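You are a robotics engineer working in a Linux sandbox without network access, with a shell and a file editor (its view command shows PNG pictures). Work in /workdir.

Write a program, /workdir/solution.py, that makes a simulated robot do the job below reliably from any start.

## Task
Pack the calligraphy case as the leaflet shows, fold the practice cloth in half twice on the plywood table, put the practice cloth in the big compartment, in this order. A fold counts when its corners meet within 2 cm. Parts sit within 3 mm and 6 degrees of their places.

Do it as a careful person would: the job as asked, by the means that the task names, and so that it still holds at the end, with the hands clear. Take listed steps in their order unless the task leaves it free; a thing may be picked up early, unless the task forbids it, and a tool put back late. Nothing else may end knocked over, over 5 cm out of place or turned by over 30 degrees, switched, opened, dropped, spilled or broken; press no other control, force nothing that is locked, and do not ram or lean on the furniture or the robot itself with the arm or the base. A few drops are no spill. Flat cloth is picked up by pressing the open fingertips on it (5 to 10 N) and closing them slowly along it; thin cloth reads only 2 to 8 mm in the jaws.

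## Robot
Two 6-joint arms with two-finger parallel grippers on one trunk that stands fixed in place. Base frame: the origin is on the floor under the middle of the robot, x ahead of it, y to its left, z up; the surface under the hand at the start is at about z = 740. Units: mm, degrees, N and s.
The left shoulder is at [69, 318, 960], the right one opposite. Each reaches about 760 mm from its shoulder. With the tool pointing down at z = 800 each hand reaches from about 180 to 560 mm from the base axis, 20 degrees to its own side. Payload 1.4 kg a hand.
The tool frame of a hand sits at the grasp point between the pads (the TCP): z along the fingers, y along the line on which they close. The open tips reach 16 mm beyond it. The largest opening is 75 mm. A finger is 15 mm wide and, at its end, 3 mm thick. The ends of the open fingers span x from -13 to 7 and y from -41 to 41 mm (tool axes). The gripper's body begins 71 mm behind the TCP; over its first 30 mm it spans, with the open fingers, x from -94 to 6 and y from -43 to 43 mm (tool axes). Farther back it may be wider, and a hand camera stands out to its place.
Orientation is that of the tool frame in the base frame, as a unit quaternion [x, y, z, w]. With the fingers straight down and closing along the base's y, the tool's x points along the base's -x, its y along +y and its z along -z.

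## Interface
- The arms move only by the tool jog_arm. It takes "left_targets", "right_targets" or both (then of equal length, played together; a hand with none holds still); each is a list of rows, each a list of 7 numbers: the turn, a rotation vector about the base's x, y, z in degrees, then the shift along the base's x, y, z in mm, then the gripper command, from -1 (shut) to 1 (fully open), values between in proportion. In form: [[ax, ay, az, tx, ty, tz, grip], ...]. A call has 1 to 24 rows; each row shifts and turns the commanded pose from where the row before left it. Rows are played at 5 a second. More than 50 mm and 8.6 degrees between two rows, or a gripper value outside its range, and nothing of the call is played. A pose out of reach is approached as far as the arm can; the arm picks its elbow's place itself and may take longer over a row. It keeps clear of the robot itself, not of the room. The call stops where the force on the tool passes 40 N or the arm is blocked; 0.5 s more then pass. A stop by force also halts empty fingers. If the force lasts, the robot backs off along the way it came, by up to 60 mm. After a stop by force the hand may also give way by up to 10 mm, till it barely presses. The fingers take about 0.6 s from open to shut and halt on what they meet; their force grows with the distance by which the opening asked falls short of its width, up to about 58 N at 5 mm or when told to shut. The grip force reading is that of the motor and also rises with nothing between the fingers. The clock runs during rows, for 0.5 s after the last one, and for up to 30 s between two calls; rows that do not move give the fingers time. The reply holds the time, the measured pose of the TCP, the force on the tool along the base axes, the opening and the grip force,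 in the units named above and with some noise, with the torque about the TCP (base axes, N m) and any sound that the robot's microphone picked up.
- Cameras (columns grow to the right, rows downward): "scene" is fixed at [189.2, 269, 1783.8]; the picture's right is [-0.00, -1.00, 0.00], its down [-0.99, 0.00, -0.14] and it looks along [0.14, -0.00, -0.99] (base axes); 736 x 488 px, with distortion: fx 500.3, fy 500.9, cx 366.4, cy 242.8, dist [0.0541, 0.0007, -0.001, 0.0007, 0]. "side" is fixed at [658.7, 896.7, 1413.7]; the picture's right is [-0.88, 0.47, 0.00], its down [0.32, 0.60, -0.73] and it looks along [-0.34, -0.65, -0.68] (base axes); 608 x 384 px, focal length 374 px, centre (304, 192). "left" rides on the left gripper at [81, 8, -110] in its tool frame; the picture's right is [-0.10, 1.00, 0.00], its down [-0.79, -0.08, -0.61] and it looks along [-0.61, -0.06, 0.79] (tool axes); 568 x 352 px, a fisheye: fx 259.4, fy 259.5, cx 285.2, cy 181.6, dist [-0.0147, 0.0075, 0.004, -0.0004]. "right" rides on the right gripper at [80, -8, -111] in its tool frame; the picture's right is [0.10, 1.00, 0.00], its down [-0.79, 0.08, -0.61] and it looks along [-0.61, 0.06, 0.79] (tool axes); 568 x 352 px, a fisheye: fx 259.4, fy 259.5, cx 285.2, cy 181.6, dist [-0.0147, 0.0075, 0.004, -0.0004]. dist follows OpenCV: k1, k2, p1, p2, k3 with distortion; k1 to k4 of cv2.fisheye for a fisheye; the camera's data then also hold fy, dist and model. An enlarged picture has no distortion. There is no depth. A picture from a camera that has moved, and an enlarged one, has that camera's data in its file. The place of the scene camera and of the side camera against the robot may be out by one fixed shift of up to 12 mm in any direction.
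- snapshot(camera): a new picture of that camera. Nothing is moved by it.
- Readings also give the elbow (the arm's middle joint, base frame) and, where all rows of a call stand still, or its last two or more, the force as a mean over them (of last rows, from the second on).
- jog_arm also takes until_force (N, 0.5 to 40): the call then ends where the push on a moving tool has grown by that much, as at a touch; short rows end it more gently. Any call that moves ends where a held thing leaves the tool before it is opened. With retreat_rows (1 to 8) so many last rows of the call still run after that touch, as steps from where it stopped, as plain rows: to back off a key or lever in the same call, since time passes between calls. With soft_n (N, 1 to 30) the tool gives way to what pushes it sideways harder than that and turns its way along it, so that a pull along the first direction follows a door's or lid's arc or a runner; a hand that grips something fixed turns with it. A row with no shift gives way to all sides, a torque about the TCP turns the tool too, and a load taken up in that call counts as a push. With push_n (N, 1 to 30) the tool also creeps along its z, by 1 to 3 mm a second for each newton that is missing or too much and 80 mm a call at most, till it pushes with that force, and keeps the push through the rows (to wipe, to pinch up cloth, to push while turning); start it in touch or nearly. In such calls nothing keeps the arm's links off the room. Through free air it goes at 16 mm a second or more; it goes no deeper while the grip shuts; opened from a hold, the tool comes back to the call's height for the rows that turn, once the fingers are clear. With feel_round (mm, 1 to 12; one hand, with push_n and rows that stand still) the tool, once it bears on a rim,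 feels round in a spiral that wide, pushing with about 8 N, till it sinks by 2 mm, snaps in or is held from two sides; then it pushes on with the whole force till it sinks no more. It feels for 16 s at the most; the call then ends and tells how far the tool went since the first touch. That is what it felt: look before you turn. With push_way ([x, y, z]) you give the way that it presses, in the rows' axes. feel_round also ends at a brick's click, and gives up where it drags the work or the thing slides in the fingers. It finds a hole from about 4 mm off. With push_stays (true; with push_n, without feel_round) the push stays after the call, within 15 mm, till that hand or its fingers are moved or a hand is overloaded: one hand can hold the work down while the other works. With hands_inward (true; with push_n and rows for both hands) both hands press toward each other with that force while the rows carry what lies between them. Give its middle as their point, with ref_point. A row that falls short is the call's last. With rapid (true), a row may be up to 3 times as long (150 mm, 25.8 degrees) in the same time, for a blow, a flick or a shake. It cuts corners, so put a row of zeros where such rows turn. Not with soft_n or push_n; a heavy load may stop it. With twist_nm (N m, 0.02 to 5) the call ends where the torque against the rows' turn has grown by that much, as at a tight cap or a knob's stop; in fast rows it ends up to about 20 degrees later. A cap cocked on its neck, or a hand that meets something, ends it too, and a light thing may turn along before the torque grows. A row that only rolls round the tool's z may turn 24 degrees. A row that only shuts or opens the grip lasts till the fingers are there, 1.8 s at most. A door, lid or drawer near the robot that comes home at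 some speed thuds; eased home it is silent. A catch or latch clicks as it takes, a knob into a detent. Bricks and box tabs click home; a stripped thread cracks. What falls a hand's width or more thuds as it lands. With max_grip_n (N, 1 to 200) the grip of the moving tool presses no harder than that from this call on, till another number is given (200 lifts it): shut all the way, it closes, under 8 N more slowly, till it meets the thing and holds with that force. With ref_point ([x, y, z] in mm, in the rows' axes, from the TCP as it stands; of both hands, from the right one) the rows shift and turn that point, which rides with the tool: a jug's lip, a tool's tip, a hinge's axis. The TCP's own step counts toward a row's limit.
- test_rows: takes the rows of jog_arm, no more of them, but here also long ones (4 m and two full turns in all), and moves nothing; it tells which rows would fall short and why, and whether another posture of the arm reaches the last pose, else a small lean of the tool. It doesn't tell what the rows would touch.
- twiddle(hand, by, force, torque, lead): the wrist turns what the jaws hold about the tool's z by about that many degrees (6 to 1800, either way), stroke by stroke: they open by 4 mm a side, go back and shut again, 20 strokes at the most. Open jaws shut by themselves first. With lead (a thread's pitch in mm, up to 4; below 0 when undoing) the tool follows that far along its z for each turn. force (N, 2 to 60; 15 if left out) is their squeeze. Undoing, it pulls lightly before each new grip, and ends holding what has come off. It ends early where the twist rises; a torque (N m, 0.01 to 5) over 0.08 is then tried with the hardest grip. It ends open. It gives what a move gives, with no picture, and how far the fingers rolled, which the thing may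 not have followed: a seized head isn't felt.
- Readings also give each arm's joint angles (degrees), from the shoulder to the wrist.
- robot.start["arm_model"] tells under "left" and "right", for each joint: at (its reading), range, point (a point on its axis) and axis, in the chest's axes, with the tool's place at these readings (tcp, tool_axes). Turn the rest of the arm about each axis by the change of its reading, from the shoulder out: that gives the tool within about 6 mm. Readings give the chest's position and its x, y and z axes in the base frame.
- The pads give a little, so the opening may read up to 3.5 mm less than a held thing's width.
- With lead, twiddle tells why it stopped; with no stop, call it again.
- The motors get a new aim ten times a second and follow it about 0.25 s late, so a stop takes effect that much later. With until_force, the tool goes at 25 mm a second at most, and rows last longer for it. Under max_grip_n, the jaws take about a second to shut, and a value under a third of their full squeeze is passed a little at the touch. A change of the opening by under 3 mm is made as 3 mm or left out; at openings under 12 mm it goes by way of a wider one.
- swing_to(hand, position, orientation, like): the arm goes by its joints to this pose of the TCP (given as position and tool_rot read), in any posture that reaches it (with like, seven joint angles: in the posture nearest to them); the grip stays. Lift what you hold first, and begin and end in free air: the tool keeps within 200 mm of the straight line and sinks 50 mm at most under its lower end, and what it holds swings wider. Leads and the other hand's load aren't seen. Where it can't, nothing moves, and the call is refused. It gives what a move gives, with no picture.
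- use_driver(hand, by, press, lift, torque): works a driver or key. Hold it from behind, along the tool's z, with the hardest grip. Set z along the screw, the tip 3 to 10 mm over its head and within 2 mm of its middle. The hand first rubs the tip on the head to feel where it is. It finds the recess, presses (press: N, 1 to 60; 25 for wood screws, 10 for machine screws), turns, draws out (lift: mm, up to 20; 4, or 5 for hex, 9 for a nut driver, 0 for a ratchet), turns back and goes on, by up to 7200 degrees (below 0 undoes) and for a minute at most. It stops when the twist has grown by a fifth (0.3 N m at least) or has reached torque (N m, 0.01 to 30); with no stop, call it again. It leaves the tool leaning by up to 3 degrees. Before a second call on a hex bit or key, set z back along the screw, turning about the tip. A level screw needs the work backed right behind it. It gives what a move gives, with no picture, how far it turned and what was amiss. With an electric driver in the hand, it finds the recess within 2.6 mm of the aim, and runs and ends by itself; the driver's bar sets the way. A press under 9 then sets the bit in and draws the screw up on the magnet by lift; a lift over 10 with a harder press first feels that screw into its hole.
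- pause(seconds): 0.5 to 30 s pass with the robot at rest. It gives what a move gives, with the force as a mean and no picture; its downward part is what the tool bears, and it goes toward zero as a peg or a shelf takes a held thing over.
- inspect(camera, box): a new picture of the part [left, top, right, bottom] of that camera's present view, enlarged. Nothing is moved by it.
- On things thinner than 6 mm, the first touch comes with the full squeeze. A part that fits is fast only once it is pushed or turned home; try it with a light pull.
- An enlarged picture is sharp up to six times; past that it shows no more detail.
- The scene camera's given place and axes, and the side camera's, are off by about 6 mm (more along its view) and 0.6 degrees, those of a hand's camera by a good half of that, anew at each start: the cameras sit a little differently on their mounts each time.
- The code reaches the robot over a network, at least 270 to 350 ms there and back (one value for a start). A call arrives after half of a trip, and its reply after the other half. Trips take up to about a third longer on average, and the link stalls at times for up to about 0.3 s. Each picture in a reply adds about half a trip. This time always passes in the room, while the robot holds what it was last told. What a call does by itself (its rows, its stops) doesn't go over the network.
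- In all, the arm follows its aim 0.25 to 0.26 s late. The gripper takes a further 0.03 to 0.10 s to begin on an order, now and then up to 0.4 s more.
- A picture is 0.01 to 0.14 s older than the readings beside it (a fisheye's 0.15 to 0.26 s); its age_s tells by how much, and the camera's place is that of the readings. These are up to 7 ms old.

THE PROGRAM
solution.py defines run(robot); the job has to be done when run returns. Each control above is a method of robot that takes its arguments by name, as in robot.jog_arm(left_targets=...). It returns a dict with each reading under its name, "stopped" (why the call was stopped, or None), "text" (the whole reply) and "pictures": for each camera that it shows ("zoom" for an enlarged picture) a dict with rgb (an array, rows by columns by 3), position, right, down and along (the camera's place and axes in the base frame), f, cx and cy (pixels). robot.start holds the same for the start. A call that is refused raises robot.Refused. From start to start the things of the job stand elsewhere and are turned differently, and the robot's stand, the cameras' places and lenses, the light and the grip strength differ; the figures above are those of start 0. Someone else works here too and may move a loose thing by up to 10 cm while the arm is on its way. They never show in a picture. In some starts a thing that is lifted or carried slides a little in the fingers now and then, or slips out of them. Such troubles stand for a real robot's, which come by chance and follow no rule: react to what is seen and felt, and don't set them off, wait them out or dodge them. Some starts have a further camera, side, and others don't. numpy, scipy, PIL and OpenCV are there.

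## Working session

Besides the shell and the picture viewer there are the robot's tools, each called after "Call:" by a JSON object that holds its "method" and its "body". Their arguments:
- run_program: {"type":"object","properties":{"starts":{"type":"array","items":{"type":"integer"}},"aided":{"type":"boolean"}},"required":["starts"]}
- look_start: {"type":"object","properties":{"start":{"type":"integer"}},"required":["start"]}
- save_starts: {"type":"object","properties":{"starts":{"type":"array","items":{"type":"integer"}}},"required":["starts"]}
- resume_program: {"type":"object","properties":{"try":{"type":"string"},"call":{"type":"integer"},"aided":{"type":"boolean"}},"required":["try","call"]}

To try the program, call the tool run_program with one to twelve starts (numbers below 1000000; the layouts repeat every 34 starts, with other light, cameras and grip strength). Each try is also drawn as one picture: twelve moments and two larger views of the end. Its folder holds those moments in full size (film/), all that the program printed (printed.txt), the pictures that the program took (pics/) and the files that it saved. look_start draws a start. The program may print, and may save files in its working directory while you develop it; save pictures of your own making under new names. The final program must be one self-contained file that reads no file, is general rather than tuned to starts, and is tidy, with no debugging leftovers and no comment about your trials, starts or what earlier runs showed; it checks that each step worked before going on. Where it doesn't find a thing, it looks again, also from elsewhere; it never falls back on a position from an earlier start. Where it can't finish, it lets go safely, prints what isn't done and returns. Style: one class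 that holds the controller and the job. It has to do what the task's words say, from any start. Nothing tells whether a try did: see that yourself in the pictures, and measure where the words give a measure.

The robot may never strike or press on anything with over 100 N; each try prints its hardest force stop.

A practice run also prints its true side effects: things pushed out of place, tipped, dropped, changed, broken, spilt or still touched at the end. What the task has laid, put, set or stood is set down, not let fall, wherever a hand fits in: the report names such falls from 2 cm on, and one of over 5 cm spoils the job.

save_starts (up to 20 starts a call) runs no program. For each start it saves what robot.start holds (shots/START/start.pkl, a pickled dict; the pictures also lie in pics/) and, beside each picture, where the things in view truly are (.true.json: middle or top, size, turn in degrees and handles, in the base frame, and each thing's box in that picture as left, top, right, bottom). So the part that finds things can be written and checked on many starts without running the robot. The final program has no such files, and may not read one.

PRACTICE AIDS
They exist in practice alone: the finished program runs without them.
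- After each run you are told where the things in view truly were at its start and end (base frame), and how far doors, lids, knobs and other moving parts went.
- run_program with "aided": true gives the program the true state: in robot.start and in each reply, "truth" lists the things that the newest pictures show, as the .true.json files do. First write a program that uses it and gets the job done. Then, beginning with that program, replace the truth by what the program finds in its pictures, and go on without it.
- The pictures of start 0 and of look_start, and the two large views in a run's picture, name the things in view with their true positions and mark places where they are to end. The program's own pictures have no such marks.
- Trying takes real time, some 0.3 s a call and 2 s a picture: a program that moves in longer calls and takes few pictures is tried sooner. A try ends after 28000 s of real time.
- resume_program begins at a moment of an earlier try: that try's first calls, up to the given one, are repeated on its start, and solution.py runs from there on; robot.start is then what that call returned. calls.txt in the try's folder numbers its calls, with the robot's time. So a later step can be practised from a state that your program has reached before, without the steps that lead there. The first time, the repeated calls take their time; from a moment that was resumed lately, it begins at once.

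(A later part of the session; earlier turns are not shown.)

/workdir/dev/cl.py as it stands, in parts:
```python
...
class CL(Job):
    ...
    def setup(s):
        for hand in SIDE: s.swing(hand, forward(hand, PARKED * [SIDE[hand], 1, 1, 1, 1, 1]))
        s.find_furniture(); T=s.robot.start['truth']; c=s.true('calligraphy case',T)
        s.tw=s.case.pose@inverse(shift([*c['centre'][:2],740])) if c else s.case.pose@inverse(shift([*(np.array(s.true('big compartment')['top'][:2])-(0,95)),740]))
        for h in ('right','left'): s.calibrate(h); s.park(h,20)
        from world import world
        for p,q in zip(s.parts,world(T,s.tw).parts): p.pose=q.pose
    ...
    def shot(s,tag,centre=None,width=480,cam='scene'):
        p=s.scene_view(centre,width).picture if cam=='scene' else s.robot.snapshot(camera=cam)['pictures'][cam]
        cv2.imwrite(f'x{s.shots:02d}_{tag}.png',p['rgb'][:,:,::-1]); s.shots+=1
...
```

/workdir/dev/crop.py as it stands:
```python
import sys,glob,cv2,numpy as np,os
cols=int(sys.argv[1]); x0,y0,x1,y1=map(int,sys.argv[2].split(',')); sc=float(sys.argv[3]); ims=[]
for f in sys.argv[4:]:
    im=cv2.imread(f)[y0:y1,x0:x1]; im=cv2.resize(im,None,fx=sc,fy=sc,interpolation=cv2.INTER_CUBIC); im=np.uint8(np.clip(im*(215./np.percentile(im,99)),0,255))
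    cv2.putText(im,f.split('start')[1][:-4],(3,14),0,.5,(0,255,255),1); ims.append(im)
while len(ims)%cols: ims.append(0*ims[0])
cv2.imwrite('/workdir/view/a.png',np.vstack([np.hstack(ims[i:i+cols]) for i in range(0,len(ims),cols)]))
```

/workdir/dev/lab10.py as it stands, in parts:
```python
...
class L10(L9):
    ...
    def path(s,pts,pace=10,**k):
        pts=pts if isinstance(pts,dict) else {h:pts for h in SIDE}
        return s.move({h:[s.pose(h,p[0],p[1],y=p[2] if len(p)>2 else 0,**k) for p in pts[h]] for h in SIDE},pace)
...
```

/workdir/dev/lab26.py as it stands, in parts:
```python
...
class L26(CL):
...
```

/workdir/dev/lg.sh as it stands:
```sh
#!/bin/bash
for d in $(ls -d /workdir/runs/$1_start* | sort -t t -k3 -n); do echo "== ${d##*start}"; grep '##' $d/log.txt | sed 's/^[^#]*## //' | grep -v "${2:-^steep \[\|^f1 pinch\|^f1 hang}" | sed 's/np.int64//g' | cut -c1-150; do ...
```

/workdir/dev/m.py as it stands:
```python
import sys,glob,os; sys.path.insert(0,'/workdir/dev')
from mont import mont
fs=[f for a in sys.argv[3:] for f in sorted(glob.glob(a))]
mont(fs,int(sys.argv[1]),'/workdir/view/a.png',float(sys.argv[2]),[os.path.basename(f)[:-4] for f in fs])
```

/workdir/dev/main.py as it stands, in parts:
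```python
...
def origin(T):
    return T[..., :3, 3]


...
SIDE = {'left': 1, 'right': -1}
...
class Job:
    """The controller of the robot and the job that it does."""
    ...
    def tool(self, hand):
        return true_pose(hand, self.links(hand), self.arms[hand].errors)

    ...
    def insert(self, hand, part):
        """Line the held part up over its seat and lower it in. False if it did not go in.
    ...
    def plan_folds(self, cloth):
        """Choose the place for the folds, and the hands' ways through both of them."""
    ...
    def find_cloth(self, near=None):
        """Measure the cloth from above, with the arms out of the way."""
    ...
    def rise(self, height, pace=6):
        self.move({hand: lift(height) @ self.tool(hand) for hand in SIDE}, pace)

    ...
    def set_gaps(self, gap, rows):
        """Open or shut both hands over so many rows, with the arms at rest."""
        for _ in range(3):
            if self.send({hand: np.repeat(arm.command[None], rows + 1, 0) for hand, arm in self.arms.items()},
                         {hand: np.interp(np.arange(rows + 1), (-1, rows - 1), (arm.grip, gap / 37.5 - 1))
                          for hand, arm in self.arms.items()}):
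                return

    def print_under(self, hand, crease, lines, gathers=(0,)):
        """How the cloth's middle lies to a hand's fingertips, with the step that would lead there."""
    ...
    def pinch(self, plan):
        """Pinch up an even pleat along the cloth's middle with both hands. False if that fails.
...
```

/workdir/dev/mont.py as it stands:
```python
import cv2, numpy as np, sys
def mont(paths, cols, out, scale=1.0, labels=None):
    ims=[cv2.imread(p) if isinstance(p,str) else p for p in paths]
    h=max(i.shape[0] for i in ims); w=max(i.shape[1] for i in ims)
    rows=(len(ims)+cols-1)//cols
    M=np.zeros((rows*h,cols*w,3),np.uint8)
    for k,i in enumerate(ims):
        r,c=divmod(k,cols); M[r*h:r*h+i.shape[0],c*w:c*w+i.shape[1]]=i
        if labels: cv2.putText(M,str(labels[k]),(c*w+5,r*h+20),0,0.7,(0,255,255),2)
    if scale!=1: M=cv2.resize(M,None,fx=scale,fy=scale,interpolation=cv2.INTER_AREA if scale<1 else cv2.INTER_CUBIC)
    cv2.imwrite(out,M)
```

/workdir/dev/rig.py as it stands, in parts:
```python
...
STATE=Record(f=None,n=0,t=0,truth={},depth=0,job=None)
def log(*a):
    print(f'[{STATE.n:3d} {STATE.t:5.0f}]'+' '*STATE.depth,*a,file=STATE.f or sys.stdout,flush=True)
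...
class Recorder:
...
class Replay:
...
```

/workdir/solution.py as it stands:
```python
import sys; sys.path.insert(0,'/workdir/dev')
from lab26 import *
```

Call:
{"method": "run_program", "body": {"starts": [3,75,76,77,149,51,95,96,31,65], "aided": true}}

```text
start 3: the program ran to its end; ended at 565 s after 265 calls; force stops 0; side effects: cal cloth is still touched; picture: runs/049_start3/film.png
truly, at the start (base frame, mm): beige writing brush middle [413.0, 528.0, 764.0], turned -90.0 degrees; brass paperweight middle [498.0, 610.0, 749.0], turned -85.0 degrees; brown writing brush middle [413.0, 488.0, 764.0], turned -90.0 degrees; brass paperweight middle [529.0, 567.0, 758.0], turned -81.0 degrees; ink stone middle [238.0, 375.0, 758.0], turned -5.0 degrees; black ink bottle middle [486.0, 443.0, 782.0], turned -90.0 degrees; stone seal middle [558.0, 520.0, 777.0], turned 13.0 degrees; seal paste pot middle [512.0, 383.0, 760.0], turned 121.0 degrees; ink stone cover middle [408.0, 405.0, 757.0], turned -90.0 degrees; paste pot cover middle [548.0, 467.0, 763.0], turned -90.0 degrees; practice cloth middle [414.0, 170.0, 741.0], its own corners [[240.0, 314.0, 741.0], [237.0, 40.0, 741.0], [580.0, 32.0, 741.0], [583.0, 305.0, 741.0]], 100% lying open; plywood table top [598.0, 155.0, 740.0], turned 90.0 degrees; big compartment top [398.0, -95.0, 744.0], turned -90.0 degrees; calligraphy case middle [398.0, -190.0, 753.0], turned -90.0 degrees; calligraphy parts board middle [413.0, 475.0, 750.0], turned -90.0 degrees
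truly, at the end (base frame, mm): beige writing brush middle [413.0, 528.0, 764.0], turned -90.0 degrees; brass paperweight middle [498.0, 610.0, 749.0], turned -85.0 degrees; brown writing brush middle [413.0, 488.0, 764.0], turned -90.0 degrees; brass paperweight middle [529.0, 567.0, 758.0], turned -81.0 degrees; ink stone middle [238.0, 375.0, 758.0], turned -5.0 degrees; black ink bottle middle [486.0, 443.0, 782.0], turned -90.0 degrees; stone seal middle [558.0, 520.0, 777.0], turned 13.0 degrees; seal paste pot middle [512.0, 383.0, 760.0], turned 121.0 degrees; ink stone cover middle [408.0, 405.0, 757.0], turned -90.0 degrees; paste pot cover middle [548.0, 467.0, 763.0], turned -90.0 degrees; practice cloth middle [382.0, 203.0, 743.0], its own corners [[482.0, 339.0, 741.0], [447.0, 69.0, 741.0], [446.0, 65.0, 743.0], [479.0, 304.0, 742.0]], 51% lying open; plywood table top [598.0, 155.0, 740.0], turned 90.0 degrees; big compartment top [398.0, -95.0, 744.0], turned -90.0 degrees; calligraphy parts board middle [413.0, 475.0, 750.0], turned -90.0 degrees; blue letter tile middle [438.0, -539.0, 780.0], turned -90.0 degrees; orange letter tile middle [438.0, -581.0, 780.0], turned -90.0 degrees

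start 75: the program ran to its end; ended at 161 s after 97 calls; force stops 0; side effects: cal cloth is still touched; picture: runs/049_start75/film.png
truly, at the start (base frame, mm): beige writing brush middle [363.0, 628.0, 764.0], turned -90.0 degrees; brass paperweight middle [305.0, 709.0, 755.0], turned -52.0 degrees; brown writing brush middle [363.0, 588.0, 764.0], turned -90.0 degrees; brass paperweight middle [456.0, 691.0, 758.0], turned 75.0 degrees; ink stone middle [218.0, 499.0, 760.0], turned -15.0 degrees; black ink bottle middle [436.0, 543.0, 782.0], turned -90.0 degrees; stone seal middle [288.0, 439.0, 768.0], turned -169.0 degrees; seal paste pot middle [496.0, 491.0, 760.0], turned -90.0 degrees; ink stone cover middle [358.0, 505.0, 757.0], turned -90.0 degrees; paste pot cover middle [498.0, 567.0, 763.0], turned -90.0 degrees; practice cloth middle [365.0, 269.0, 741.0], its own corners [[190.0, 412.0, 741.0], [190.0, 139.0, 741.0], [531.0, 132.0, 744.0], [533.0, 405.0, 741.0]], 100% lying open; plywood table top [548.0, 255.0, 740.0], turned 90.0 degrees; big compartment top [348.0, 5.0, 744.0], turned -90.0 degrees; calligraphy case middle [348.0, -90.0, 753.0], turned -90.0 degrees; calligraphy parts board middle [363.0, 575.0, 750.0], turned -90.0 degrees; calligraphy leaflet middle [622.0, 135.0, 873.0], turned -100.0 degrees
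truly, at the end (base frame, mm): beige writing brush middle [363.0, 628.0, 764.0], turned -90.0 degrees; brass paperweight middle [305.0, 709.0, 755.0], turned -52.0 degrees; brown writing brush middle [363.0, 588.0, 764.0], turned -90.0 degrees; brass paperweight middle [456.0, 691.0, 758.0], turned 75.0 degrees; ink stone middle [218.0, 499.0, 760.0], turned -15.0 degrees; black ink bottle middle [436.0, 543.0, 782.0], turned -90.0 degrees; stone seal middle [288.0, 439.0, 768.0], turned -169.0 degrees; seal paste pot middle [496.0, 491.0, 760.0], turned -90.0 degrees; ink stone cover middle [358.0, 505.0, 757.0], turned -90.0 degrees; paste pot cover middle [498.0, 567.0, 763.0], turned -90.0 degrees; practice cloth middle [405.0, 273.0, 743.0], its own corners [[249.0, 427.0, 741.0], [235.0, 153.0, 741.0], [523.0, 122.0, 741.0], [571.0, 385.0, 741.0]], 92% lying open; plywood table top [548.0, 255.0, 740.0], turned 90.0 degrees; big compartment top [348.0, 5.0, 744.0], turned -90.0 degrees; calligraphy parts board middle [363.0, 575.0, 750.0], turned -90.0 degrees; calligraphy leaflet middle [621.0, 134.0, 873.0], turned -100.0 degrees; calligraphy case middle [348.0, -90.0, 753.0], turned -90.0 degrees
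FAILED RuntimeError("a pose is out of the right arm's reach")

start 76: the program ran to its end; ended at 177 s after 110 calls; force stops 0; side effects: none; picture: runs/049_start76/film.png
truly, at the start (base frame, mm): beige writing brush middle [416.0, 511.0, 764.0], turned -91.0 degrees; brass paperweight middle [309.0, 628.0, 749.0], turned -150.0 degrees; brown writing brush middle [415.0, 471.0, 764.0], turned -91.0 degrees; brass paperweight middle [468.0, 607.0, 748.0], turned 84.0 degrees; ink stone middle [241.0, 368.0, 758.0], turned 178.0 degrees; black ink bottle middle [488.0, 426.0, 782.0], turned -90.0 degrees; stone seal middle [301.0, 382.0, 777.0], turned 105.0 degrees; seal paste pot middle [561.0, 360.0, 760.0], turned -113.0 degrees; ink stone cover middle [410.0, 388.0, 757.0], turned -90.0 degrees; paste pot cover middle [257.0, 462.0, 763.0], turned -46.0 degrees; practice cloth middle [414.0, 169.0, 741.0], its own corners [[240.0, 314.0, 741.0], [237.0, 40.0, 741.0], [580.0, 32.0, 741.0], [583.0, 305.0, 741.0]], 100% lying open; plywood table top [598.0, 155.0, 740.0], turned 90.0 degrees; big compartment top [398.0, -95.0, 744.0], turned -90.0 degrees; calligraphy parts board middle [415.0, 458.0, 750.0], turned -90.0 degrees; calligraphy case middle [398.0, -190.0, 753.0], turned -90.0 degrees
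truly, at the end (base frame, mm): beige writing brush middle [414.0, 512.0, 764.0], turned -91.0 degrees; brass paperweight middle [309.0, 628.0, 749.0], turned -150.0 degrees; brown writing brush middle [414.0, 472.0, 764.0], turned -91.0 degrees; brass paperweight middle [468.0, 607.0, 748.0], turned 84.0 degrees; ink stone middle [238.0, 370.0, 758.0], turned 179.0 degrees; black ink bottle middle [486.0, 427.0, 782.0], turned -91.0 degrees; stone seal middle [298.0, 384.0, 777.0], turned 105.0 degrees; seal paste pot middle [563.0, 365.0, 760.0], turned -113.0 degrees; ink stone cover middle [384.0, 414.0, 757.0], turned -93.0 degrees; paste pot cover middle [256.0, 463.0, 763.0], turned -46.0 degrees; practice cloth middle [378.0, 177.0, 741.0], its own corners [[231.0, 344.0, 741.0], [184.0, 81.0, 741.0], [516.0, 15.0, 741.0], [568.0, 280.0, 741.0]], 100% lying open; plywood table top [598.0, 155.0, 740.0], turned 90.0 degrees; big compartment top [398.0, -95.0, 744.0], turned -90.0 degrees; calligraphy parts board middle [414.0, 459.0, 750.0], turned -91.0 degrees; calligraphy leaflet middle [725.0, 158.0, 873.0], turned -96.0 degrees; calligraphy case middle [398.0, -190.0, 753.0], turned -90.0 degrees
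FAILED RuntimeError("a pose is out of the left arm's reach")

start 77: the program ran to its end; ended at 598 s after 275 calls; force stops 0; side effects: cal cloth is still touched; picture: runs/049_start77/film.png
truly, at the start (base frame, mm): beige writing brush middle [363.0, 428.0, 764.0], turned -90.0 degrees; brass paperweight middle [225.0, 402.0, 758.0], turned -7.0 degrees; brown writing brush middle [363.0, 388.0, 764.0], turned -90.0 degrees; brass paperweight middle [457.0, 497.0, 758.0], turned -165.0 degrees; ink stone middle [220.0, 279.0, 760.0], turned 148.0 degrees; black ink bottle middle [436.0, 343.0, 782.0], turned -90.0 degrees; stone seal middle [519.0, 240.0, 768.0], turned -171.0 degrees; seal paste pot middle [539.0, 435.0, 757.0], turned -144.0 degrees; ink stone cover middle [358.0, 305.0, 757.0], turned -90.0 degrees; paste pot cover middle [339.0, 525.0, 754.0], turned 172.0 degrees; practice cloth middle [364.0, 69.0, 741.0], its own corners [[190.0, 214.0, 741.0], [187.0, -60.0, 741.0], [530.0, -68.0, 741.0], [533.0, 205.0, 741.0]], 100% lying open; plywood table top [548.0, 55.0, 740.0], turned 90.0 degrees; big compartment top [348.0, -195.0, 744.0], turned -90.0 degrees; calligraphy parts board middle [363.0, 375.0, 750.0], turned -90.0 degrees; calligraphy leaflet middle [658.0, 52.0, 873.0], turned -88.0 degrees; calligraphy case middle [348.0, -290.0, 753.0], turned -90.0 degrees
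truly, at the end (base frame, mm): beige writing brush middle [363.0, 428.0, 764.0], turned -90.0 degrees; brass paperweight middle [225.0, 402.0, 758.0], turned -7.0 degrees; brown writing brush middle [363.0, 388.0, 764.0], turned -90.0 degrees; brass paperweight middle [457.0, 497.0, 758.0], turned -165.0 degrees; ink stone middle [220.0, 279.0, 760.0], turned 148.0 degrees; black ink bottle middle [436.0, 343.0, 782.0], turned -90.0 degrees; stone seal middle [543.0, 244.0, 765.0], turned -173.0 degrees; seal paste pot middle [539.0, 435.0, 757.0], turned -144.0 degrees; ink stone cover middle [358.0, 305.0, 757.0], turned -90.0 degrees; paste pot cover middle [339.0, 525.0, 754.0], turned 172.0 degrees; practice cloth middle [358.0, 95.0, 744.0], its own corners [[461.0, 229.0, 741.0], [417.0, -41.0, 741.0], [416.0, -45.0, 742.0], [455.0, 199.0, 743.0]], 50% lying open; plywood table top [548.0, 55.0, 740.0], turned 90.0 degrees; big compartment top [348.0, -195.0, 744.0], turned -90.0 degrees; calligraphy parts board middle [363.0, 375.0, 750.0], turned -90.0 degrees; calligraphy case middle [348.0, -290.0, 753.0], turned -90.0 degrees; blue letter tile middle [388.0, -639.0, 780.0], turned -90.0 degrees

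start 149: the program ran to its end; ended at 615 s after 288 calls; force stops 0; side effects: cal cloth is still touched; picture: runs/049_start149/film.png
truly, at the start (base frame, mm): beige writing brush middle [411.0, 567.0, 764.0], turned -91.0 degrees; brass paperweight middle [252.0, 634.0, 758.0], turned -110.0 degrees; brown writing brush middle [411.0, 527.0, 764.0], turned -91.0 degrees; brass paperweight middle [453.0, 649.0, 756.0], turned -2.0 degrees; ink stone middle [297.0, 446.0, 760.0], turned -91.0 degrees; black ink bottle middle [522.0, 686.0, 756.0], turned 1.0 degrees; stone seal middle [288.0, 383.0, 768.0], turned 176.0 degrees; seal paste pot middle [564.0, 438.0, 760.0], turned -158.0 degrees; ink stone cover middle [404.0, 445.0, 757.0], turned -91.0 degrees; paste pot cover middle [545.0, 504.0, 763.0], turned -91.0 degrees; practice cloth middle [414.0, 219.0, 741.0], its own corners [[240.0, 364.0, 741.0], [237.0, 90.0, 741.0], [580.0, 82.0, 741.0], [583.0, 355.0, 741.0]], 100% lying open; plywood table top [598.0, 205.0, 740.0], turned 90.0 degrees; big compartment top [398.0, -45.0, 744.0], turned -90.0 degrees; calligraphy case middle [398.0, -140.0, 753.0], turned -90.0 degrees; calligraphy parts board middle [410.0, 515.0, 750.0], turned -91.0 degrees
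truly, at the end (base frame, mm): beige writing brush middle [411.0, 567.0, 764.0], turned -91.0 degrees; brass paperweight middle [252.0, 634.0, 758.0], turned -110.0 degrees; brown writing brush middle [411.0, 527.0, 764.0], turned -91.0 degrees; brass paperweight middle [453.0, 649.0, 756.0], turned -2.0 degrees; ink stone middle [297.0, 446.0, 760.0], turned -91.0 degrees; black ink bottle middle [522.0, 686.0, 756.0], turned 1.0 degrees; stone seal middle [256.0, 386.0, 750.0], turned 176.0 degrees; seal paste pot middle [564.0, 438.0, 760.0], turned -158.0 degrees; ink stone cover middle [404.0, 445.0, 757.0], turned -91.0 degrees; paste pot cover middle [545.0, 504.0, 763.0], turned -91.0 degrees; practice cloth middle [373.0, 210.0, 744.0], its own corners [[468.0, 344.0, 741.0], [437.0, 74.0, 741.0], [437.0, 72.0, 743.0], [469.0, 320.0, 742.0]], 51% lying open; plywood table top [598.0, 205.0, 740.0], turned 90.0 degrees; big compartment top [398.0, -45.0, 744.0], turned -90.0 degrees; calligraphy parts board middle [410.0, 515.0, 750.0], turned -91.0 degrees; blue letter tile middle [438.0, -489.0, 780.0], turned -90.0 degrees; orange letter tile middle [438.0, -531.0, 780.0], turned -90.0 degrees

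start 51: the program ran to its end; ended at 588 s after 257 calls; force stops 0; side effects: cal cloth is still touched; picture: runs/049_start51/film.png
truly, at the start (base frame, mm): beige writing brush middle [363.0, 478.0, 764.0], turned -90.0 degrees; brass paperweight middle [217.0, 557.0, 756.0], turned 1.0 degrees; brown writing brush middle [363.0, 438.0, 764.0], turned -90.0 degrees; brass paperweight middle [444.0, 543.0, 758.0], turned -52.0 degrees; ink stone middle [251.0, 355.0, 760.0], turned -90.0 degrees; black ink bottle middle [436.0, 393.0, 782.0], turned -90.0 degrees; stone seal middle [583.0, 363.0, 750.0], turned -168.0 degrees; seal paste pot middle [505.0, 297.0, 758.0], turned 97.0 degrees; ink stone cover middle [358.0, 355.0, 757.0], turned -90.0 degrees; paste pot cover middle [498.0, 417.0, 763.0], turned -90.0 degrees; practice cloth middle [364.0, 119.0, 741.0], its own corners [[190.0, 264.0, 741.0], [187.0, -10.0, 741.0], [530.0, -18.0, 741.0], [533.0, 255.0, 741.0]], 100% lying open; plywood table top [548.0, 105.0, 740.0], turned 90.0 degrees; big compartment top [348.0, -145.0, 744.0], turned -90.0 degrees; calligraphy parts board middle [363.0, 425.0, 750.0], turned -90.0 degrees; calligraphy case middle [348.0, -240.0, 753.0], turned -90.0 degrees; calligraphy leaflet middle [648.0, 43.0, 873.0], turned -94.0 degrees
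truly, at the end (base frame, mm): beige writing brush middle [363.0, 478.0, 764.0], turned -90.0 degrees; brass paperweight middle [217.0, 557.0, 756.0], turned 1.0 degrees; brown writing brush middle [363.0, 438.0, 764.0], turned -90.0 degrees; brass paperweight middle [444.0, 543.0, 758.0], turned -52.0 degrees; ink stone middle [251.0, 355.0, 760.0], turned -90.0 degrees; black ink bottle middle [436.0, 393.0, 782.0], turned -90.0 degrees; stone seal middle [583.0, 363.0, 750.0], turned -168.0 degrees; seal paste pot middle [505.0, 297.0, 758.0], turned 97.0 degrees; ink stone cover middle [358.0, 355.0, 757.0], turned -90.0 degrees; paste pot cover middle [498.0, 417.0, 763.0], turned -90.0 degrees; practice cloth middle [350.0, 128.0, 744.0], its own corners [[444.0, 271.0, 741.0], [421.0, -1.0, 741.0], [399.0, -20.0, 741.0], [443.0, 242.0, 742.0]], 51% lying open; plywood table top [548.0, 105.0, 740.0], turned 90.0 degrees; big compartment top [348.0, -145.0, 744.0], turned -90.0 degrees; calligraphy parts board middle [363.0, 425.0, 750.0], turned -90.0 degrees; blue letter tile middle [388.0, -589.0, 780.0], turned -90.0 degrees; calligraphy case middle [348.0, -240.0, 753.0], turned -90.0 degrees

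start 95: the program ran to its end; ended at 564 s after 247 calls; force stops 0; side effects: cal cloth is still touched; picture: runs/049_start95/film.png
truly, at the start (base frame, mm): beige writing brush middle [413.0, 528.0, 764.0], turned -90.0 degrees; brass paperweight middle [301.0, 617.0, 754.0], turned 60.0 degrees; brown writing brush middle [413.0, 488.0, 764.0], turned -90.0 degrees; brass paperweight middle [427.0, 614.0, 749.0], turned -99.0 degrees; ink stone middle [269.0, 385.0, 760.0], turned 180.0 degrees; black ink bottle middle [514.0, 624.0, 773.0], turned 153.0 degrees; stone seal middle [322.0, 402.0, 777.0], turned -134.0 degrees; seal paste pot middle [546.0, 391.0, 760.0], turned -90.0 degrees; ink stone cover middle [398.0, 382.0, 757.0], turned 161.0 degrees; paste pot cover middle [548.0, 467.0, 763.0], turned -90.0 degrees; practice cloth middle [414.0, 169.0, 741.0], its own corners [[240.0, 314.0, 741.0], [237.0, 40.0, 741.0], [580.0, 32.0, 741.0], [583.0, 305.0, 741.0]], 100% lying open; plywood table top [598.0, 155.0, 740.0], turned 90.0 degrees; big compartment top [398.0, -95.0, 744.0], turned -90.0 degrees; calligraphy parts board middle [413.0, 475.0, 750.0], turned -90.0 degrees; calligraphy case middle [398.0, -190.0, 753.0], turned -90.0 degrees
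truly, at the end (base frame, mm): beige writing brush middle [413.0, 528.0, 764.0], turned -90.0 degrees; brass paperweight middle [301.0, 617.0, 754.0], turned 60.0 degrees; brown writing brush middle [413.0, 488.0, 764.0], turned -90.0 degrees; brass paperweight middle [427.0, 614.0, 749.0], turned -99.0 degrees; ink stone middle [269.0, 385.0, 760.0], turned 180.0 degrees; black ink bottle middle [514.0, 624.0, 773.0], turned 153.0 degrees; stone seal middle [322.0, 402.0, 777.0], turned -134.0 degrees; seal paste pot middle [546.0, 391.0, 760.0], turned -90.0 degrees; ink stone cover middle [398.0, 382.0, 757.0], turned 161.0 degrees; paste pot cover middle [548.0, 467.0, 763.0], turned -90.0 degrees; practice cloth middle [377.0, 180.0, 744.0], its own corners [[476.0, 313.0, 741.0], [438.0, 43.0, 741.0], [438.0, 40.0, 743.0], [473.0, 289.0, 742.0]], 50% lying open; plywood table top [598.0, 155.0, 740.0], turned 90.0 degrees; big compartment top [398.0, -95.0, 744.0], turned -90.0 degrees; calligraphy parts board middle [413.0, 475.0, 750.0], turned -90.0 degrees; blue letter tile middle [438.0, -539.0, 780.0], turned -90.0 degrees; orange letter tile middle [438.0, -581.0, 780.0], turned -90.0 degrees

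start 96: the program ran to its end; ended at 586 s after 253 calls; force stops 0; side effects: cal cloth is still touched; picture: runs/049_start96/film.png
truly, at the start (base frame, mm): beige writing brush middle [363.0, 478.0, 764.0], turned -90.0 degrees; brass paperweight middle [225.0, 569.0, 754.0], turned 58.0 degrees; brown writing brush middle [363.0, 438.0, 764.0], turned -90.0 degrees; brass paperweight middle [401.0, 564.0, 755.0], turned -30.0 degrees; ink stone middle [218.0, 324.0, 760.0], turned -111.0 degrees; black ink bottle middle [332.0, 604.0, 756.0], turned 176.0 degrees; stone seal middle [352.0, 288.0, 768.0], turned 156.0 degrees; seal paste pot middle [455.0, 315.0, 760.0], turned 109.0 degrees; ink stone cover middle [535.0, 493.0, 756.0], turned -102.0 degrees; paste pot cover middle [498.0, 417.0, 763.0], turned -90.0 degrees; practice cloth middle [364.0, 119.0, 741.0], its own corners [[190.0, 264.0, 741.0], [187.0, -10.0, 741.0], [530.0, -18.0, 741.0], [533.0, 255.0, 741.0]], 100% lying open; plywood table top [548.0, 105.0, 740.0], turned 90.0 degrees; big compartment top [348.0, -145.0, 744.0], turned -90.0 degrees; calligraphy parts board middle [363.0, 425.0, 750.0], turned -90.0 degrees; calligraphy case middle [348.0, -240.0, 753.0], turned -90.0 degrees; calligraphy leaflet middle [658.0, -14.0, 873.0], turned -86.0 degrees
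truly, at the end (base frame, mm): beige writing brush middle [363.0, 478.0, 764.0], turned -90.0 degrees; brass paperweight middle [225.0, 569.0, 754.0], turned 58.0 degrees; brown writing brush middle [363.0, 438.0, 764.0], turned -90.0 degrees; brass paperweight middle [401.0, 564.0, 755.0], turned -30.0 degrees; ink stone middle [218.0, 324.0, 760.0], turned -111.0 degrees; black ink bottle middle [332.0, 604.0, 756.0], turned 176.0 degrees; stone seal middle [322.0, 298.0, 757.0], turned 90.0 degrees; seal paste pot middle [455.0, 315.0, 760.0], turned 109.0 degrees; ink stone cover middle [535.0, 493.0, 756.0], turned -102.0 degrees; paste pot cover middle [498.0, 417.0, 763.0], turned -90.0 degrees; practice cloth middle [352.0, 133.0, 744.0], its own corners [[454.0, 264.0, 741.0], [410.0, -6.0, 741.0], [410.0, -8.0, 743.0], [452.0, 241.0, 742.0]], 50% lying open; plywood table top [548.0, 105.0, 740.0], turned 90.0 degrees; big compartment top [348.0, -145.0, 744.0], turned -90.0 degrees; calligraphy parts board middle [363.0, 425.0, 750.0], turned -90.0 degrees; blue letter tile middle [388.0, -589.0, 780.0], turned -90.0 degrees; calligraphy case middle [348.0, -240.0, 753.0], turned -90.0 degrees

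start 31: the program ran to its end; ended at 667 s after 333 calls; force stops 0; side effects: cal cloth is still touched; picture: runs/049_start31/film.png
truly, at the start (base frame, mm): beige writing brush middle [463.0, 578.0, 764.0], turned -90.0 degrees; brass paperweight middle [453.0, 642.0, 758.0], turned 39.0 degrees; brown writing brush middle [463.0, 538.0, 764.0], turned -90.0 degrees; brass paperweight middle [345.0, 668.0, 749.0], turned 84.0 degrees; ink stone middle [289.0, 487.0, 758.0], turned 0.0 degrees; black ink bottle middle [551.0, 694.0, 756.0], turned -2.0 degrees; stone seal middle [495.0, 407.0, 777.0], turned 136.0 degrees; seal paste pot middle [633.0, 602.0, 759.0], turned -9.0 degrees; ink stone cover middle [618.0, 428.0, 757.0], turned 1.0 degrees; paste pot cover middle [598.0, 517.0, 763.0], turned -90.0 degrees; practice cloth middle [464.0, 219.0, 741.0], its own corners [[290.0, 363.0, 741.0], [288.0, 91.0, 741.0], [630.0, 83.0, 741.0], [630.0, 354.0, 749.0]], 100% lying open; plywood table top [648.0, 205.0, 740.0], turned 90.0 degrees; big compartment top [448.0, -45.0, 744.0], turned -90.0 degrees; calligraphy case middle [448.0, -140.0, 753.0], turned -90.0 degrees; calligraphy parts board middle [463.0, 525.0, 750.0], turned -90.0 degrees
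truly, at the end (base frame, mm): beige writing brush middle [463.0, 578.0, 764.0], turned -90.0 degrees; brass paperweight middle [453.0, 642.0, 758.0], turned 39.0 degrees; brown writing brush middle [463.0, 538.0, 764.0], turned -90.0 degrees; brass paperweight middle [345.0, 668.0, 749.0], turned 84.0 degrees; ink stone middle [289.0, 487.0, 758.0], turned 0.0 degrees; black ink bottle middle [551.0, 694.0, 756.0], turned -2.0 degrees; stone seal middle [525.0, 383.0, 754.0], turned -116.0 degrees; seal paste pot middle [633.0, 602.0, 759.0], turned -9.0 degrees; ink stone cover middle [618.0, 428.0, 757.0], turned 1.0 degrees; paste pot cover middle [598.0, 517.0, 763.0], turned -90.0 degrees; practice cloth middle [388.0, 227.0, 743.0], its own corners [[489.0, 365.0, 741.0], [452.0, 94.0, 741.0], [432.0, 76.0, 741.0], [488.0, 340.0, 742.0]], 52% lying open; plywood table top [648.0, 205.0, 740.0], turned 90.0 degrees; big compartment top [448.0, -45.0, 744.0], turned -90.0 degrees; calligraphy parts board middle [463.0, 525.0, 750.0], turned -90.0 degrees; blue letter tile middle [488.0, -489.0, 780.0], turned -90.0 degrees; letter rail middle [421.0, -552.0, 759.0], turned -90.0 degrees

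start 65: the program ran to its end; ended at 601 s after 301 calls; force stops 0; side effects: cal cloth is still touched; picture: runs/049_start65/film.png
truly, at the start (base frame, mm): beige writing brush middle [463.0, 578.0, 764.0], turned -90.0 degrees; brass paperweight middle [453.0, 642.0, 758.0], turned 39.0 degrees; brown writing brush middle [463.0, 538.0, 764.0], turned -90.0 degrees; brass paperweight middle [345.0, 668.0, 749.0], turned 84.0 degrees; ink stone middle [289.0, 487.0, 758.0], turned 0.0 degrees; black ink bottle middle [551.0, 694.0, 756.0], turned -2.0 degrees; stone seal middle [495.0, 407.0, 777.0], turned 136.0 degrees; seal paste pot middle [633.0, 602.0, 759.0], turned -9.0 degrees; ink stone cover middle [618.0, 428.0, 757.0], turned 1.0 degrees; paste pot cover middle [598.0, 517.0, 763.0], turned -90.0 degrees; practice cloth middle [464.0, 219.0, 741.0], its own corners [[290.0, 363.0, 741.0], [288.0, 91.0, 741.0], [630.0, 83.0, 741.0], [630.0, 354.0, 749.0]], 100% lying open; plywood table top [648.0, 205.0, 740.0], turned 90.0 degrees; big compartment top [448.0, -45.0, 744.0], turned -90.0 degrees; calligraphy case middle [448.0, -140.0, 753.0], turned -90.0 degrees; calligraphy parts board middle [463.0, 525.0, 750.0], turned -90.0 degrees
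truly, at the end (base frame, mm): beige writing brush middle [463.0, 578.0, 764.0], turned -90.0 degrees; brass paperweight middle [453.0, 642.0, 758.0], turned 39.0 degrees; brown writing brush middle [463.0, 538.0, 764.0], turned -90.0 degrees; brass paperweight middle [345.0, 668.0, 749.0], turned 84.0 degrees; ink stone middle [289.0, 487.0, 758.0], turned 0.0 degrees; black ink bottle middle [551.0, 694.0, 756.0], turned -2.0 degrees; stone seal middle [495.0, 376.0, 750.0], turned -166.0 degrees; seal paste pot middle [633.0, 602.0, 759.0], turned -9.0 degrees; ink stone cover middle [618.0, 429.0, 757.0], turned 1.0 degrees; paste pot cover middle [598.0, 517.0, 763.0], turned -90.0 degrees; practice cloth middle [394.0, 223.0, 743.0], its own corners [[496.0, 345.0, 748.0], [451.0, 85.0, 741.0], [454.0, 84.0, 743.0], [494.0, 329.0, 742.0]], 51% lying open; plywood table top [648.0, 205.0, 740.0], turned 90.0 degrees; big compartment top [448.0, -45.0, 744.0], turned -90.0 degrees; calligraphy parts board middle [463.0, 525.0, 750.0], turned -90.0 degrees; blue letter tile middle [488.0, -489.0, 780.0], turned -90.0 degrees; letter rail middle [421.0, -552.0, 759.0], turned -90.0 degrees
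```

```bash
cd /workdir; dev/lg.sh 049 xxxx
```

```text
== 3
P 5/26 [353,280] [412,172] x-1.0g23 x-3.0g29 False
P 10/21 [348,273] [371,168] x-0.5g22 x1.5g21 False
P 5/21 [350,274] [417,170] x-2.0g22 x1.0g22 False
P 10/26 [349,276] [383,180] x-1.0g21 x3.0g21 True
F pre [[158,145],[152,141]] [-3,3] post [[4,-10],[-4,-1],[-3,3]] spread 15
G pre [[152,149],[152,131]] [-2,4] post [[19,-21],[11,25],[-1,3]] spread 47
A pre [[150,151],[150,124]] [-1,4] post [[24,-18],[18,5],[-1,4]] spread 33
R pre [[150,147],[150,122]] [0,4] post [[28,-14],[23,12],[0,4]] spread 33
L pre [[149,147],[146,121]] [0,4] post [[35,-9],[27,31],[1,4]] spread 41
== 31
P 5/26 [340,281] [466,225] x2.5g10 x3.5g21 False
P 10/21 [342,278] [427,225] x-0.5g24 x-7.5g33 False
P 5/21 [305,271] [406,218] x0.0g22 x-2.5g28 False
P 10/26 [270,272] [388,216] x25.5g12 x-5.0g26 False
P 5/26 [330,275] [387,224] x2.5g21 x-1.5g27 True
R pre [[151,142],[148,124]] [11,16] post [[24,7],[16,28],[14,19]] spread 32
L pre [[147,146],[148,120]] [17,18] post [[39,3],[32,28],[17,17]] spread 43
F pre [[145,146],[147,116]] [17,17] post [[45,0],[42,24],[18,17]] spread 48
G pre [[147,144],[147,116]] [18,17] post [[56,13],[50,36],[19,18]] spread 62
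A pre [[146,143],[146,115]] [19,18] post [[62,18],[56,41],[20,17]] spread 69
== 51
P 10/26 [352,279] [370,117] x-0.5g23 x-8.0g33 False
P 5/26 [328,278] [394,115] x-1.0g22 x-5.0g32 False
P 10/21 [304,280] [418,116] x12.5g49 x-5.0g29 False
P 5/21 [343,276] [395,112] x0.0g22 x-4.5g28 True
F pre [[154,139],[151,120]] [15,18] post [[25,5],[11,59],[16,18]] spread 60
G pre [[138,158],[137,131]] [17,19] post [[32,-10],[26,11],[19,19]] spread 34
A pre [[140,155],[136,130]] [19,19] post [[40,-5],[35,19],[21,20]] spread 40
R pre [[143,151],[140,127]] [20,20] post [[46,-2],[40,21],[20,19]] spread 46
L pre [[143,149],[138,124]] [20,20] post [[56,10],[47,31],[22,19]] spread 57
== 65
P 10/21 [342,281] [459,222] x-20.0g28 x2.5g20 False
P 5/21 [347,277] [417,217] x1.0g26 x3.0g23 False
P 10/26 [312,275] [401,216] x-3.5g25 x4.5g22 False
P 5/26 [350,276] [427,223] x-2.0g22 x3.0g22 True
L pre [[144,121],[136,126]] [-4,1] post [[-8,-19],[-22,-14],[-3,1]] spread 26
F pre [[136,140],[139,127]] [-3,1] post [[15,-6],[7,13],[-3,1]] spread 21
G pre [[137,135],[141,119]] [-3,1] post [[24,3],[17,15],[-2,1]] spread 26
A pre [[138,131],[141,117]] [-2,1] post [[31,9],[24,25],[-3,2]] spread 35
R pre [[139,129],[141,112]] [-2,1] post [[40,16],[32,32],[-2,2]] spread 45
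== 75
P 5/21 [351,279] [367,276] x-1.5g23 x2.5g21 False
== 76
P 10/26 [27,21] [494,230] x12.5g11 x-5.0g20 False
== 77
P 5/26 [352,280] [363,70] x-1.0g23 x3.0g24 False
P 10/21 [322,281] [399,68] x-1.5g22 x-6.0g31 False
P 5/21 [295,277] [425,69] x23.5g46 x2.5g22 False
P 10/26 [337,278] [400,66] x-1.0g20 x3.0g21 True
R pre [[156,137],[151,131]] [1,4] post [[6,-5],[-4,4],[1,3]] spread 13
L pre [[148,146],[146,125]] [1,4] post [[24,-1],[18,18],[2,4]] spread 25
F pre [[144,141],[142,117]] [1,4] post [[30,-7],[29,21],[2,4]] spread 36
G pre [[147,137],[143,110]] [2,4] post [[41,-2],[34,28],[3,4]] spread 44
A pre [[148,137],[144,107]] [1,4] post [[46,3],[39,38],[2,4]] spread 54
== 95
P 5/21 [351,280] [409,176] x-1.5g22 x3.0g22 False
P 10/26 [352,278] [374,181] x-2.0g22 x3.0g22 False
P 5/26 [350,278] [419,186] x-2.0g22 x3.0g21 False
P 10/21 [351,277] [392,190] x-1.5g22 x2.5g22 True
G pre [[157,139],[152,138]] [-1,1] post [[2,-1],[-8,3],[-1,1]] spread 11
A pre [[146,149],[145,132]] [-1,1] post [[24,3],[15,17],[-1,3]] spread 25
R pre [[145,143],[144,125]] [-1,2] post [[34,8],[26,20],[-1,3]] spread 35
L pre [[145,140],[143,119]] [0,2] post [[43,16],[37,40],[0,2]] spread 55
F pre [[146,137],[144,112]] [0,2] post [[45,11],[40,34],[0,2]] spread 53
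== 96
P 10/26 [353,280] [364,126] x-2.0g23 x2.0g22 False
P 5/26 [322,277] [399,132] x-1.5g22 x3.5g22 False
P 10/21 [345,278] [376,133] x-1.0g22 x2.5g22 False
P 5/21 [316,274] [416,131] x-2.0g22 x1.0g22 True
A pre [[153,149],[149,146]] [-2,3] post [[-2,-14],[-10,-12],[-2,3]] spread 17
R pre [[153,148],[153,133]] [-1,2] post [[18,-11],[13,0],[-1,3]] spread 24
L pre [[150,147],[150,127]] [-1,3] post [[35,0],[29,15],[-1,3]] spread 36
F pre [[147,147],[149,121]] [-1,3] post [[40,-4],[36,15],[-1,3]] spread 42
G pre [[145,143],[143,120]] [-1,2] post [[48,2],[44,28],[-1,3]] spread 52
== 149
P 5/21 [352,280] [422,231] x-1.0g23 x3.5g23 False
P 10/26 [348,280] [396,231] x-0.5g23 x2.0g22 False
P 5/26 [345,273] [441,225] x-1.0g21 x3.5g21 False
P 10/21 [351,275] [411,231] x-2.5g23 x2.0g22 True
L pre [[154,139],[153,141]] [-1,1] post [[3,1],[-3,-3],[-1,1]] spread 8
F pre [[147,147],[151,133]] [-2,1] post [[16,-3],[14,7],[0,2]] spread 17
G pre [[147,143],[149,127]] [0,2] post [[28,8],[24,19],[-1,3]] spread 31
A pre [[148,139],[149,121]] [0,2] post [[35,11],[31,28],[0,3]] spread 42
R pre [[147,139],[148,118]] [0,2] post [[38,8],[34,28],[0,2]] spread 44
```

```bash
cd /workdir; tail -12 runs/049_start75/log.txt | cut -c1-200; ls runs/049_start76/pics | tr '\n' ' ' | cut -c1-900; cat runs/049_start51/calls.txt | cut -c1-70 | sed -n '28,75p' | awk '{printf "%s | ", $0}'
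```

```text
    ok=s.pinch(plan); m=said().split()[-2:]
  File "/workdir/dev/main.py", line 2261, in pinch
    poses = self.straddle(crease, poses)
  File "/workdir/dev/main.py", line 2238, in straddle
    self.move({hand: [lift(14) @ T, lift(8) @ T] for hand, T in poses.items()}, 6)
    ~~~~~~~~~^^^^^^^^^^^^^^^^^^^^^^^^^^^^^^^^^^^^^^^^^^^^^^^^^^^^^^^^^^^^^^^^^^^^^
  File "/workdir/dev/rig.py", line 53, in new
    r=old(*a,**k)
  File "/workdir/dev/main.py", line 1348, in move
    raise RuntimeError(f'a pose is out of the {hand} arm\'s reach')
RuntimeError: a pose is out of the right arm's reach

000_left.json 000_left.png 000_right.json 000_right.png 000_scene.json 000_scene.png 000_side.json 000_side.png 003_scene.json 003_scene.png 004_zoom.json 004_zoom.png 005_zoom.json 005_zoom.png 009_right.json 009_right.png 012_right.json 012_right.png 016_right.json 016_right.png 021_left.json 021_left.png 022_left.json 022_left.png 026_left.json 026_left.png 030_left.json 030_left.png 031_left.json 031_left.png 035_left.json 035_left.png 038_left.json 038_left.png 039_left.json 039_left.png 045_scene.json 045_scene.png 046_zoom.json 046_zoom.png 049_left.json 049_left.png 050_left.json 050_left.png 053_right.json 053_right.png 059_left.json 059_left.png 060_left.json 060_left.png 061_right.json 061_right.png 063_right.json 063_right.png 069_left.json 069_left.png 070_left.json 070_left.png 071_right.json 071_right.png 072_right.json 072_right.png 079_left.json 079_left.png 080_left.jso
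28 41.2 s pause | 29 41.6 s snapshot | 30 43.3 s swing_to | 31 45.1 s pause | 32 45.5 s snapshot | 33 46.1 s snapshot | 34 49.3 s jog_arm | 35 52.1 s jog_arm | 36 54.7 s jog_arm | 37 55.0 s snapshot | 38 55.8 s inspect | 39 61.3 s jog_arm | 40 61.6 s snapshot | 41 62.2 s snapshot | 42 68.2 s jog_arm | 43 68.6 s snapshot | 44 71.8 s jog_arm | 45 73.7 s jog_arm | 46 75.4 s jog_arm | 47 77.1 s jog_arm | 48 77.5 s snapshot | 49 78.0 s snapshot | 50 78.7 s snapshot | 51 80.6 s jog_arm | 52 82.7 s jog_arm | 53 84.4 s jog_arm | 54 86.0 s jog_arm | 55 86.5 s snapshot | 56 87.0 s snapshot | 57 87.6 s snapshot | 58 91.0 s jog_arm | 59 93.0 s jog_arm | 60 94.5 s jog_arm | 61 94.8 s snapshot | 62 95.4 s snapshot | 63 96.0 s snapshot | 64 99.9 s jog_arm | 65 102.0 s jog_arm | 66 103.9 s jog_arm | 67 104.3 s snapshot | 68 104.9 s snapshot | 69 107.3 s jog_arm | 70 107.7 s snapshot | 71 110.9 s jog_arm | 72 113.2 s jog_arm | 73 116.6 s jog_arm | 74 118.7 s jog_arm | 75 122.7 s jog_arm | 
```

```bash
cd /workdir; python dev/m.py 3 0.66 runs/049_start76/pics/045_scene.png runs/049_start76/pics/046_zoom.png 'runs/049_start77/pics/*zoom.png' ; python - <<'EOF'
import sys,glob; sys.path.insert(0,'/workdir/dev')
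from mont import mont
fs=['runs/049_start76/pics/045_scene.png','runs/049_start76/pics/046_zoom.png']+sorted(glob.glob('runs/049_start77/pics/*zoom.png'))[3:6]+sorted(glob.glob('runs/049_start51/pics/*zoom.png'))[3:5]+sorted(glob.glob('runs/049_start96/pics/*zoom.png'))[3:5]
mont(fs,3,'view/a.png',0.66,[f[9:] for f in fs])
EOF
```

```text
(no output)
```

View /workdir/view/a.png

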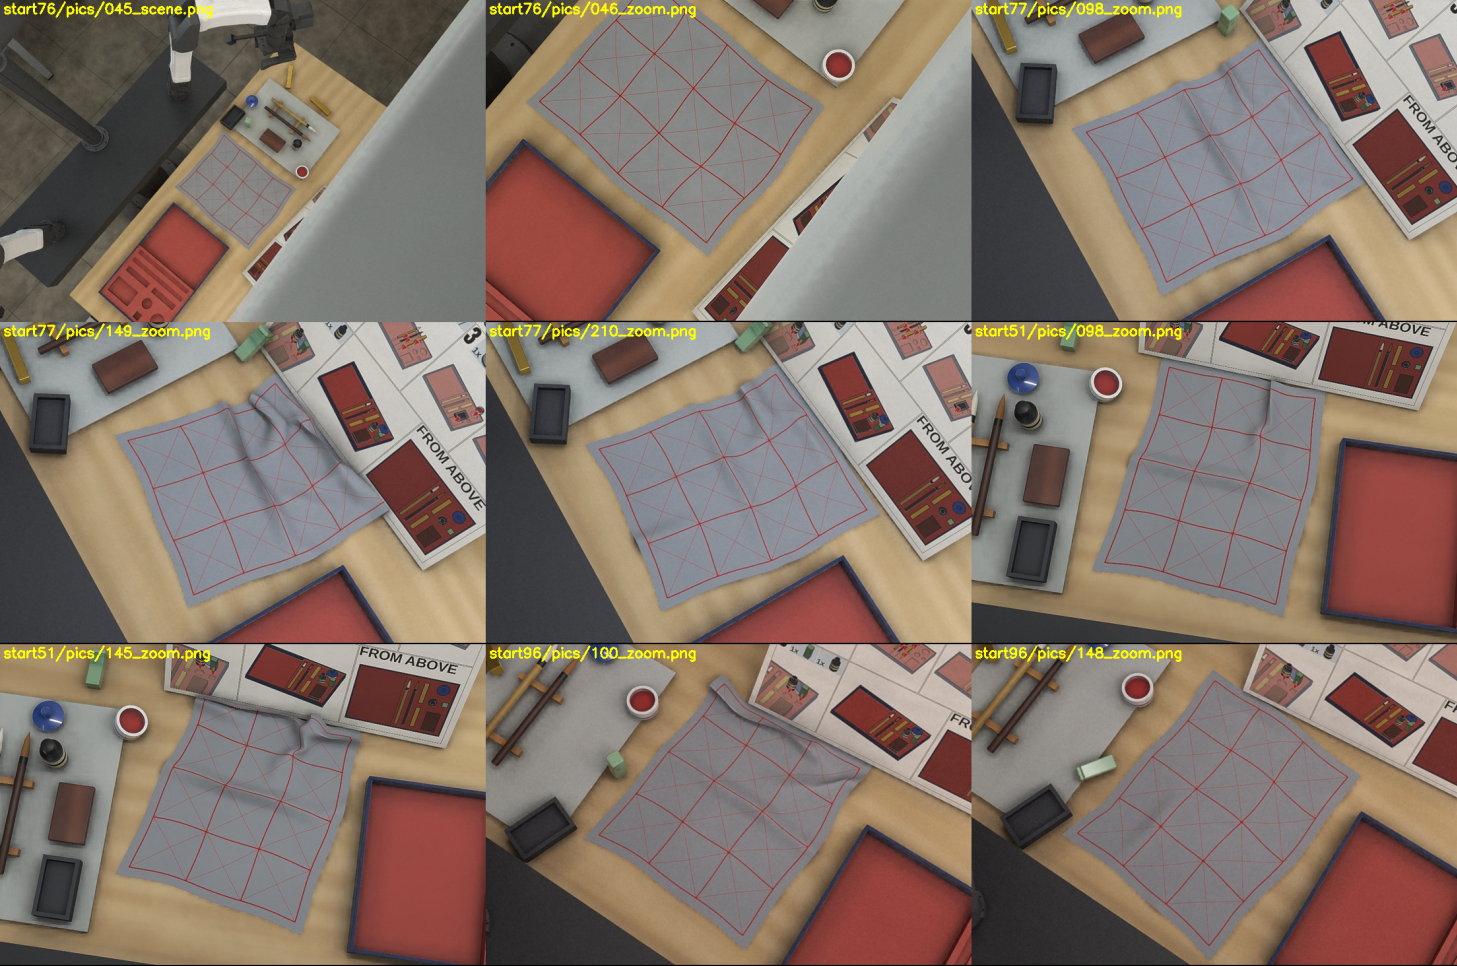

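```bash
cd /workdir; cp dev/main.py dev/main049.py; cat >> dev/rig.py <<'EOF'
class Hybrid:
    """replays a recorded try up to a call, then goes on live"""
    def __init__(s,robot,d,until):
        s.live=Recorder(robot); s.old=Replay(d); s.start=s.old.start; s.until=until; s.Refused=(robot.Refused,Replay.Refused)
    def __getattr__(s,name): return getattr(s.old if STATE.n<s.until else s.live,name)
EOF
cat > dev/lab27.py <<'EOF'
from lab26 import *
class Stop(BaseException): pass
class L27(L26):
    def rub(s,gap):
        for g in (44,38,32,27,22):
            Job.rub(s,g); s.shot('g%d'%g,cam='right'); s.shot('s%d'%g,origin(s.tool('right')),260)
        s.rise(1.5,4); s.shot('risen',cam='right')
        for g in (12,0): s.set_gaps(g,1); s.shot('g%d'%g,cam='right')
        log('##',[ (p.offset,p.gather) for p in [s.print_under(h,s.crease,(79,158),np.arange(10,50)) for h in SIDE]]); raise Stop
    def straddle(s,crease,poses): s.crease=crease; return Job.straddle(s,crease,poses)
def run(robot):
    j=STATE.job=L27(Hybrid(robot,'/workdir/runs/049_start51',57)); j.setup(); j.force=10
    try: j.pinch(j.plan_folds(j.find_cloth()))
    except Stop: pass
EOF
sed -i 's/lab26/lab27/' solution.py; python -c "import solution"
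```

```text
(no output)
```

Call:
{"method": "resume_program", "body": {"try": "049_start51", "call": 57, "aided": true}}

```text
start 51: the program ran to its end; ended at 121 s after 24 calls; force stops 0; side effects: cal cloth is still touched; picture: runs/050_start51/film.png
truly, at the start (base frame, mm): beige writing brush middle [363.0, 478.0, 764.0], turned -90.0 degrees; brass paperweight middle [217.0, 557.0, 756.0], turned 1.0 degrees; brown writing brush middle [363.0, 438.0, 764.0], turned -90.0 degrees; brass paperweight middle [444.0, 543.0, 758.0], turned -52.0 degrees; ink stone middle [251.0, 355.0, 760.0], turned -90.0 degrees; black ink bottle middle [436.0, 393.0, 782.0], turned -90.0 degrees; stone seal middle [583.0, 363.0, 750.0], turned -168.0 degrees; seal paste pot middle [505.0, 297.0, 758.0], turned 97.0 degrees; ink stone cover middle [358.0, 355.0, 757.0], turned -90.0 degrees; paste pot cover middle [498.0, 417.0, 763.0], turned -90.0 degrees; practice cloth middle [364.0, 119.0, 741.0], its own corners [[190.0, 264.0, 741.0], [187.0, -10.0, 741.0], [530.0, -18.0, 741.0], [533.0, 255.0, 741.0]], 100% lying open; plywood table top [548.0, 105.0, 740.0], turned 90.0 degrees; big compartment top [348.0, -145.0, 744.0], turned -90.0 degrees; calligraphy parts board middle [363.0, 425.0, 750.0], turned -90.0 degrees; calligraphy case middle [348.0, -240.0, 753.0], turned -90.0 degrees; calligraphy leaflet middle [648.0, 43.0, 873.0], turned -94.0 degrees
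truly, at the end (base frame, mm): beige writing brush middle [363.0, 478.0, 764.0], turned -90.0 degrees; brass paperweight middle [217.0, 557.0, 756.0], turned 1.0 degrees; brown writing brush middle [363.0, 438.0, 764.0], turned -90.0 degrees; brass paperweight middle [444.0, 543.0, 758.0], turned -52.0 degrees; ink stone middle [251.0, 355.0, 760.0], turned -90.0 degrees; black ink bottle middle [436.0, 393.0, 782.0], turned -90.0 degrees; stone seal middle [583.0, 363.0, 750.0], turned -168.0 degrees; seal paste pot middle [505.0, 297.0, 758.0], turned 97.0 degrees; ink stone cover middle [358.0, 355.0, 757.0], turned -90.0 degrees; paste pot cover middle [498.0, 417.0, 763.0], turned -90.0 degrees; practice cloth middle [361.0, 113.0, 742.0], its own corners [[213.0, 265.0, 741.0], [210.0, -9.0, 741.0], [482.0, -38.0, 741.0], [519.0, 230.0, 741.0]], 87% lying open; plywood table top [548.0, 105.0, 740.0], turned 90.0 degrees; big compartment top [348.0, -145.0, 744.0], turned -90.0 degrees; calligraphy parts board middle [363.0, 425.0, 750.0], turned -90.0 degrees; calligraphy leaflet middle [648.0, 43.0, 873.0], turned -94.0 degrees; calligraphy case middle [348.0, -240.0, 753.0], turned -90.0 degrees
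```

```bash
cd /workdir; grep '##' runs/050_start51/log.txt; python dev/crop.py 3 130,70,470,270 1.45 $(ls runs/050_start51/x*_g*.png runs/050_start51/x*risen.png | sort)
```

```text
[ 81   118] ## [(np.float64(0.5), np.int64(24)), (np.float64(-5.0), np.int64(31))]
```

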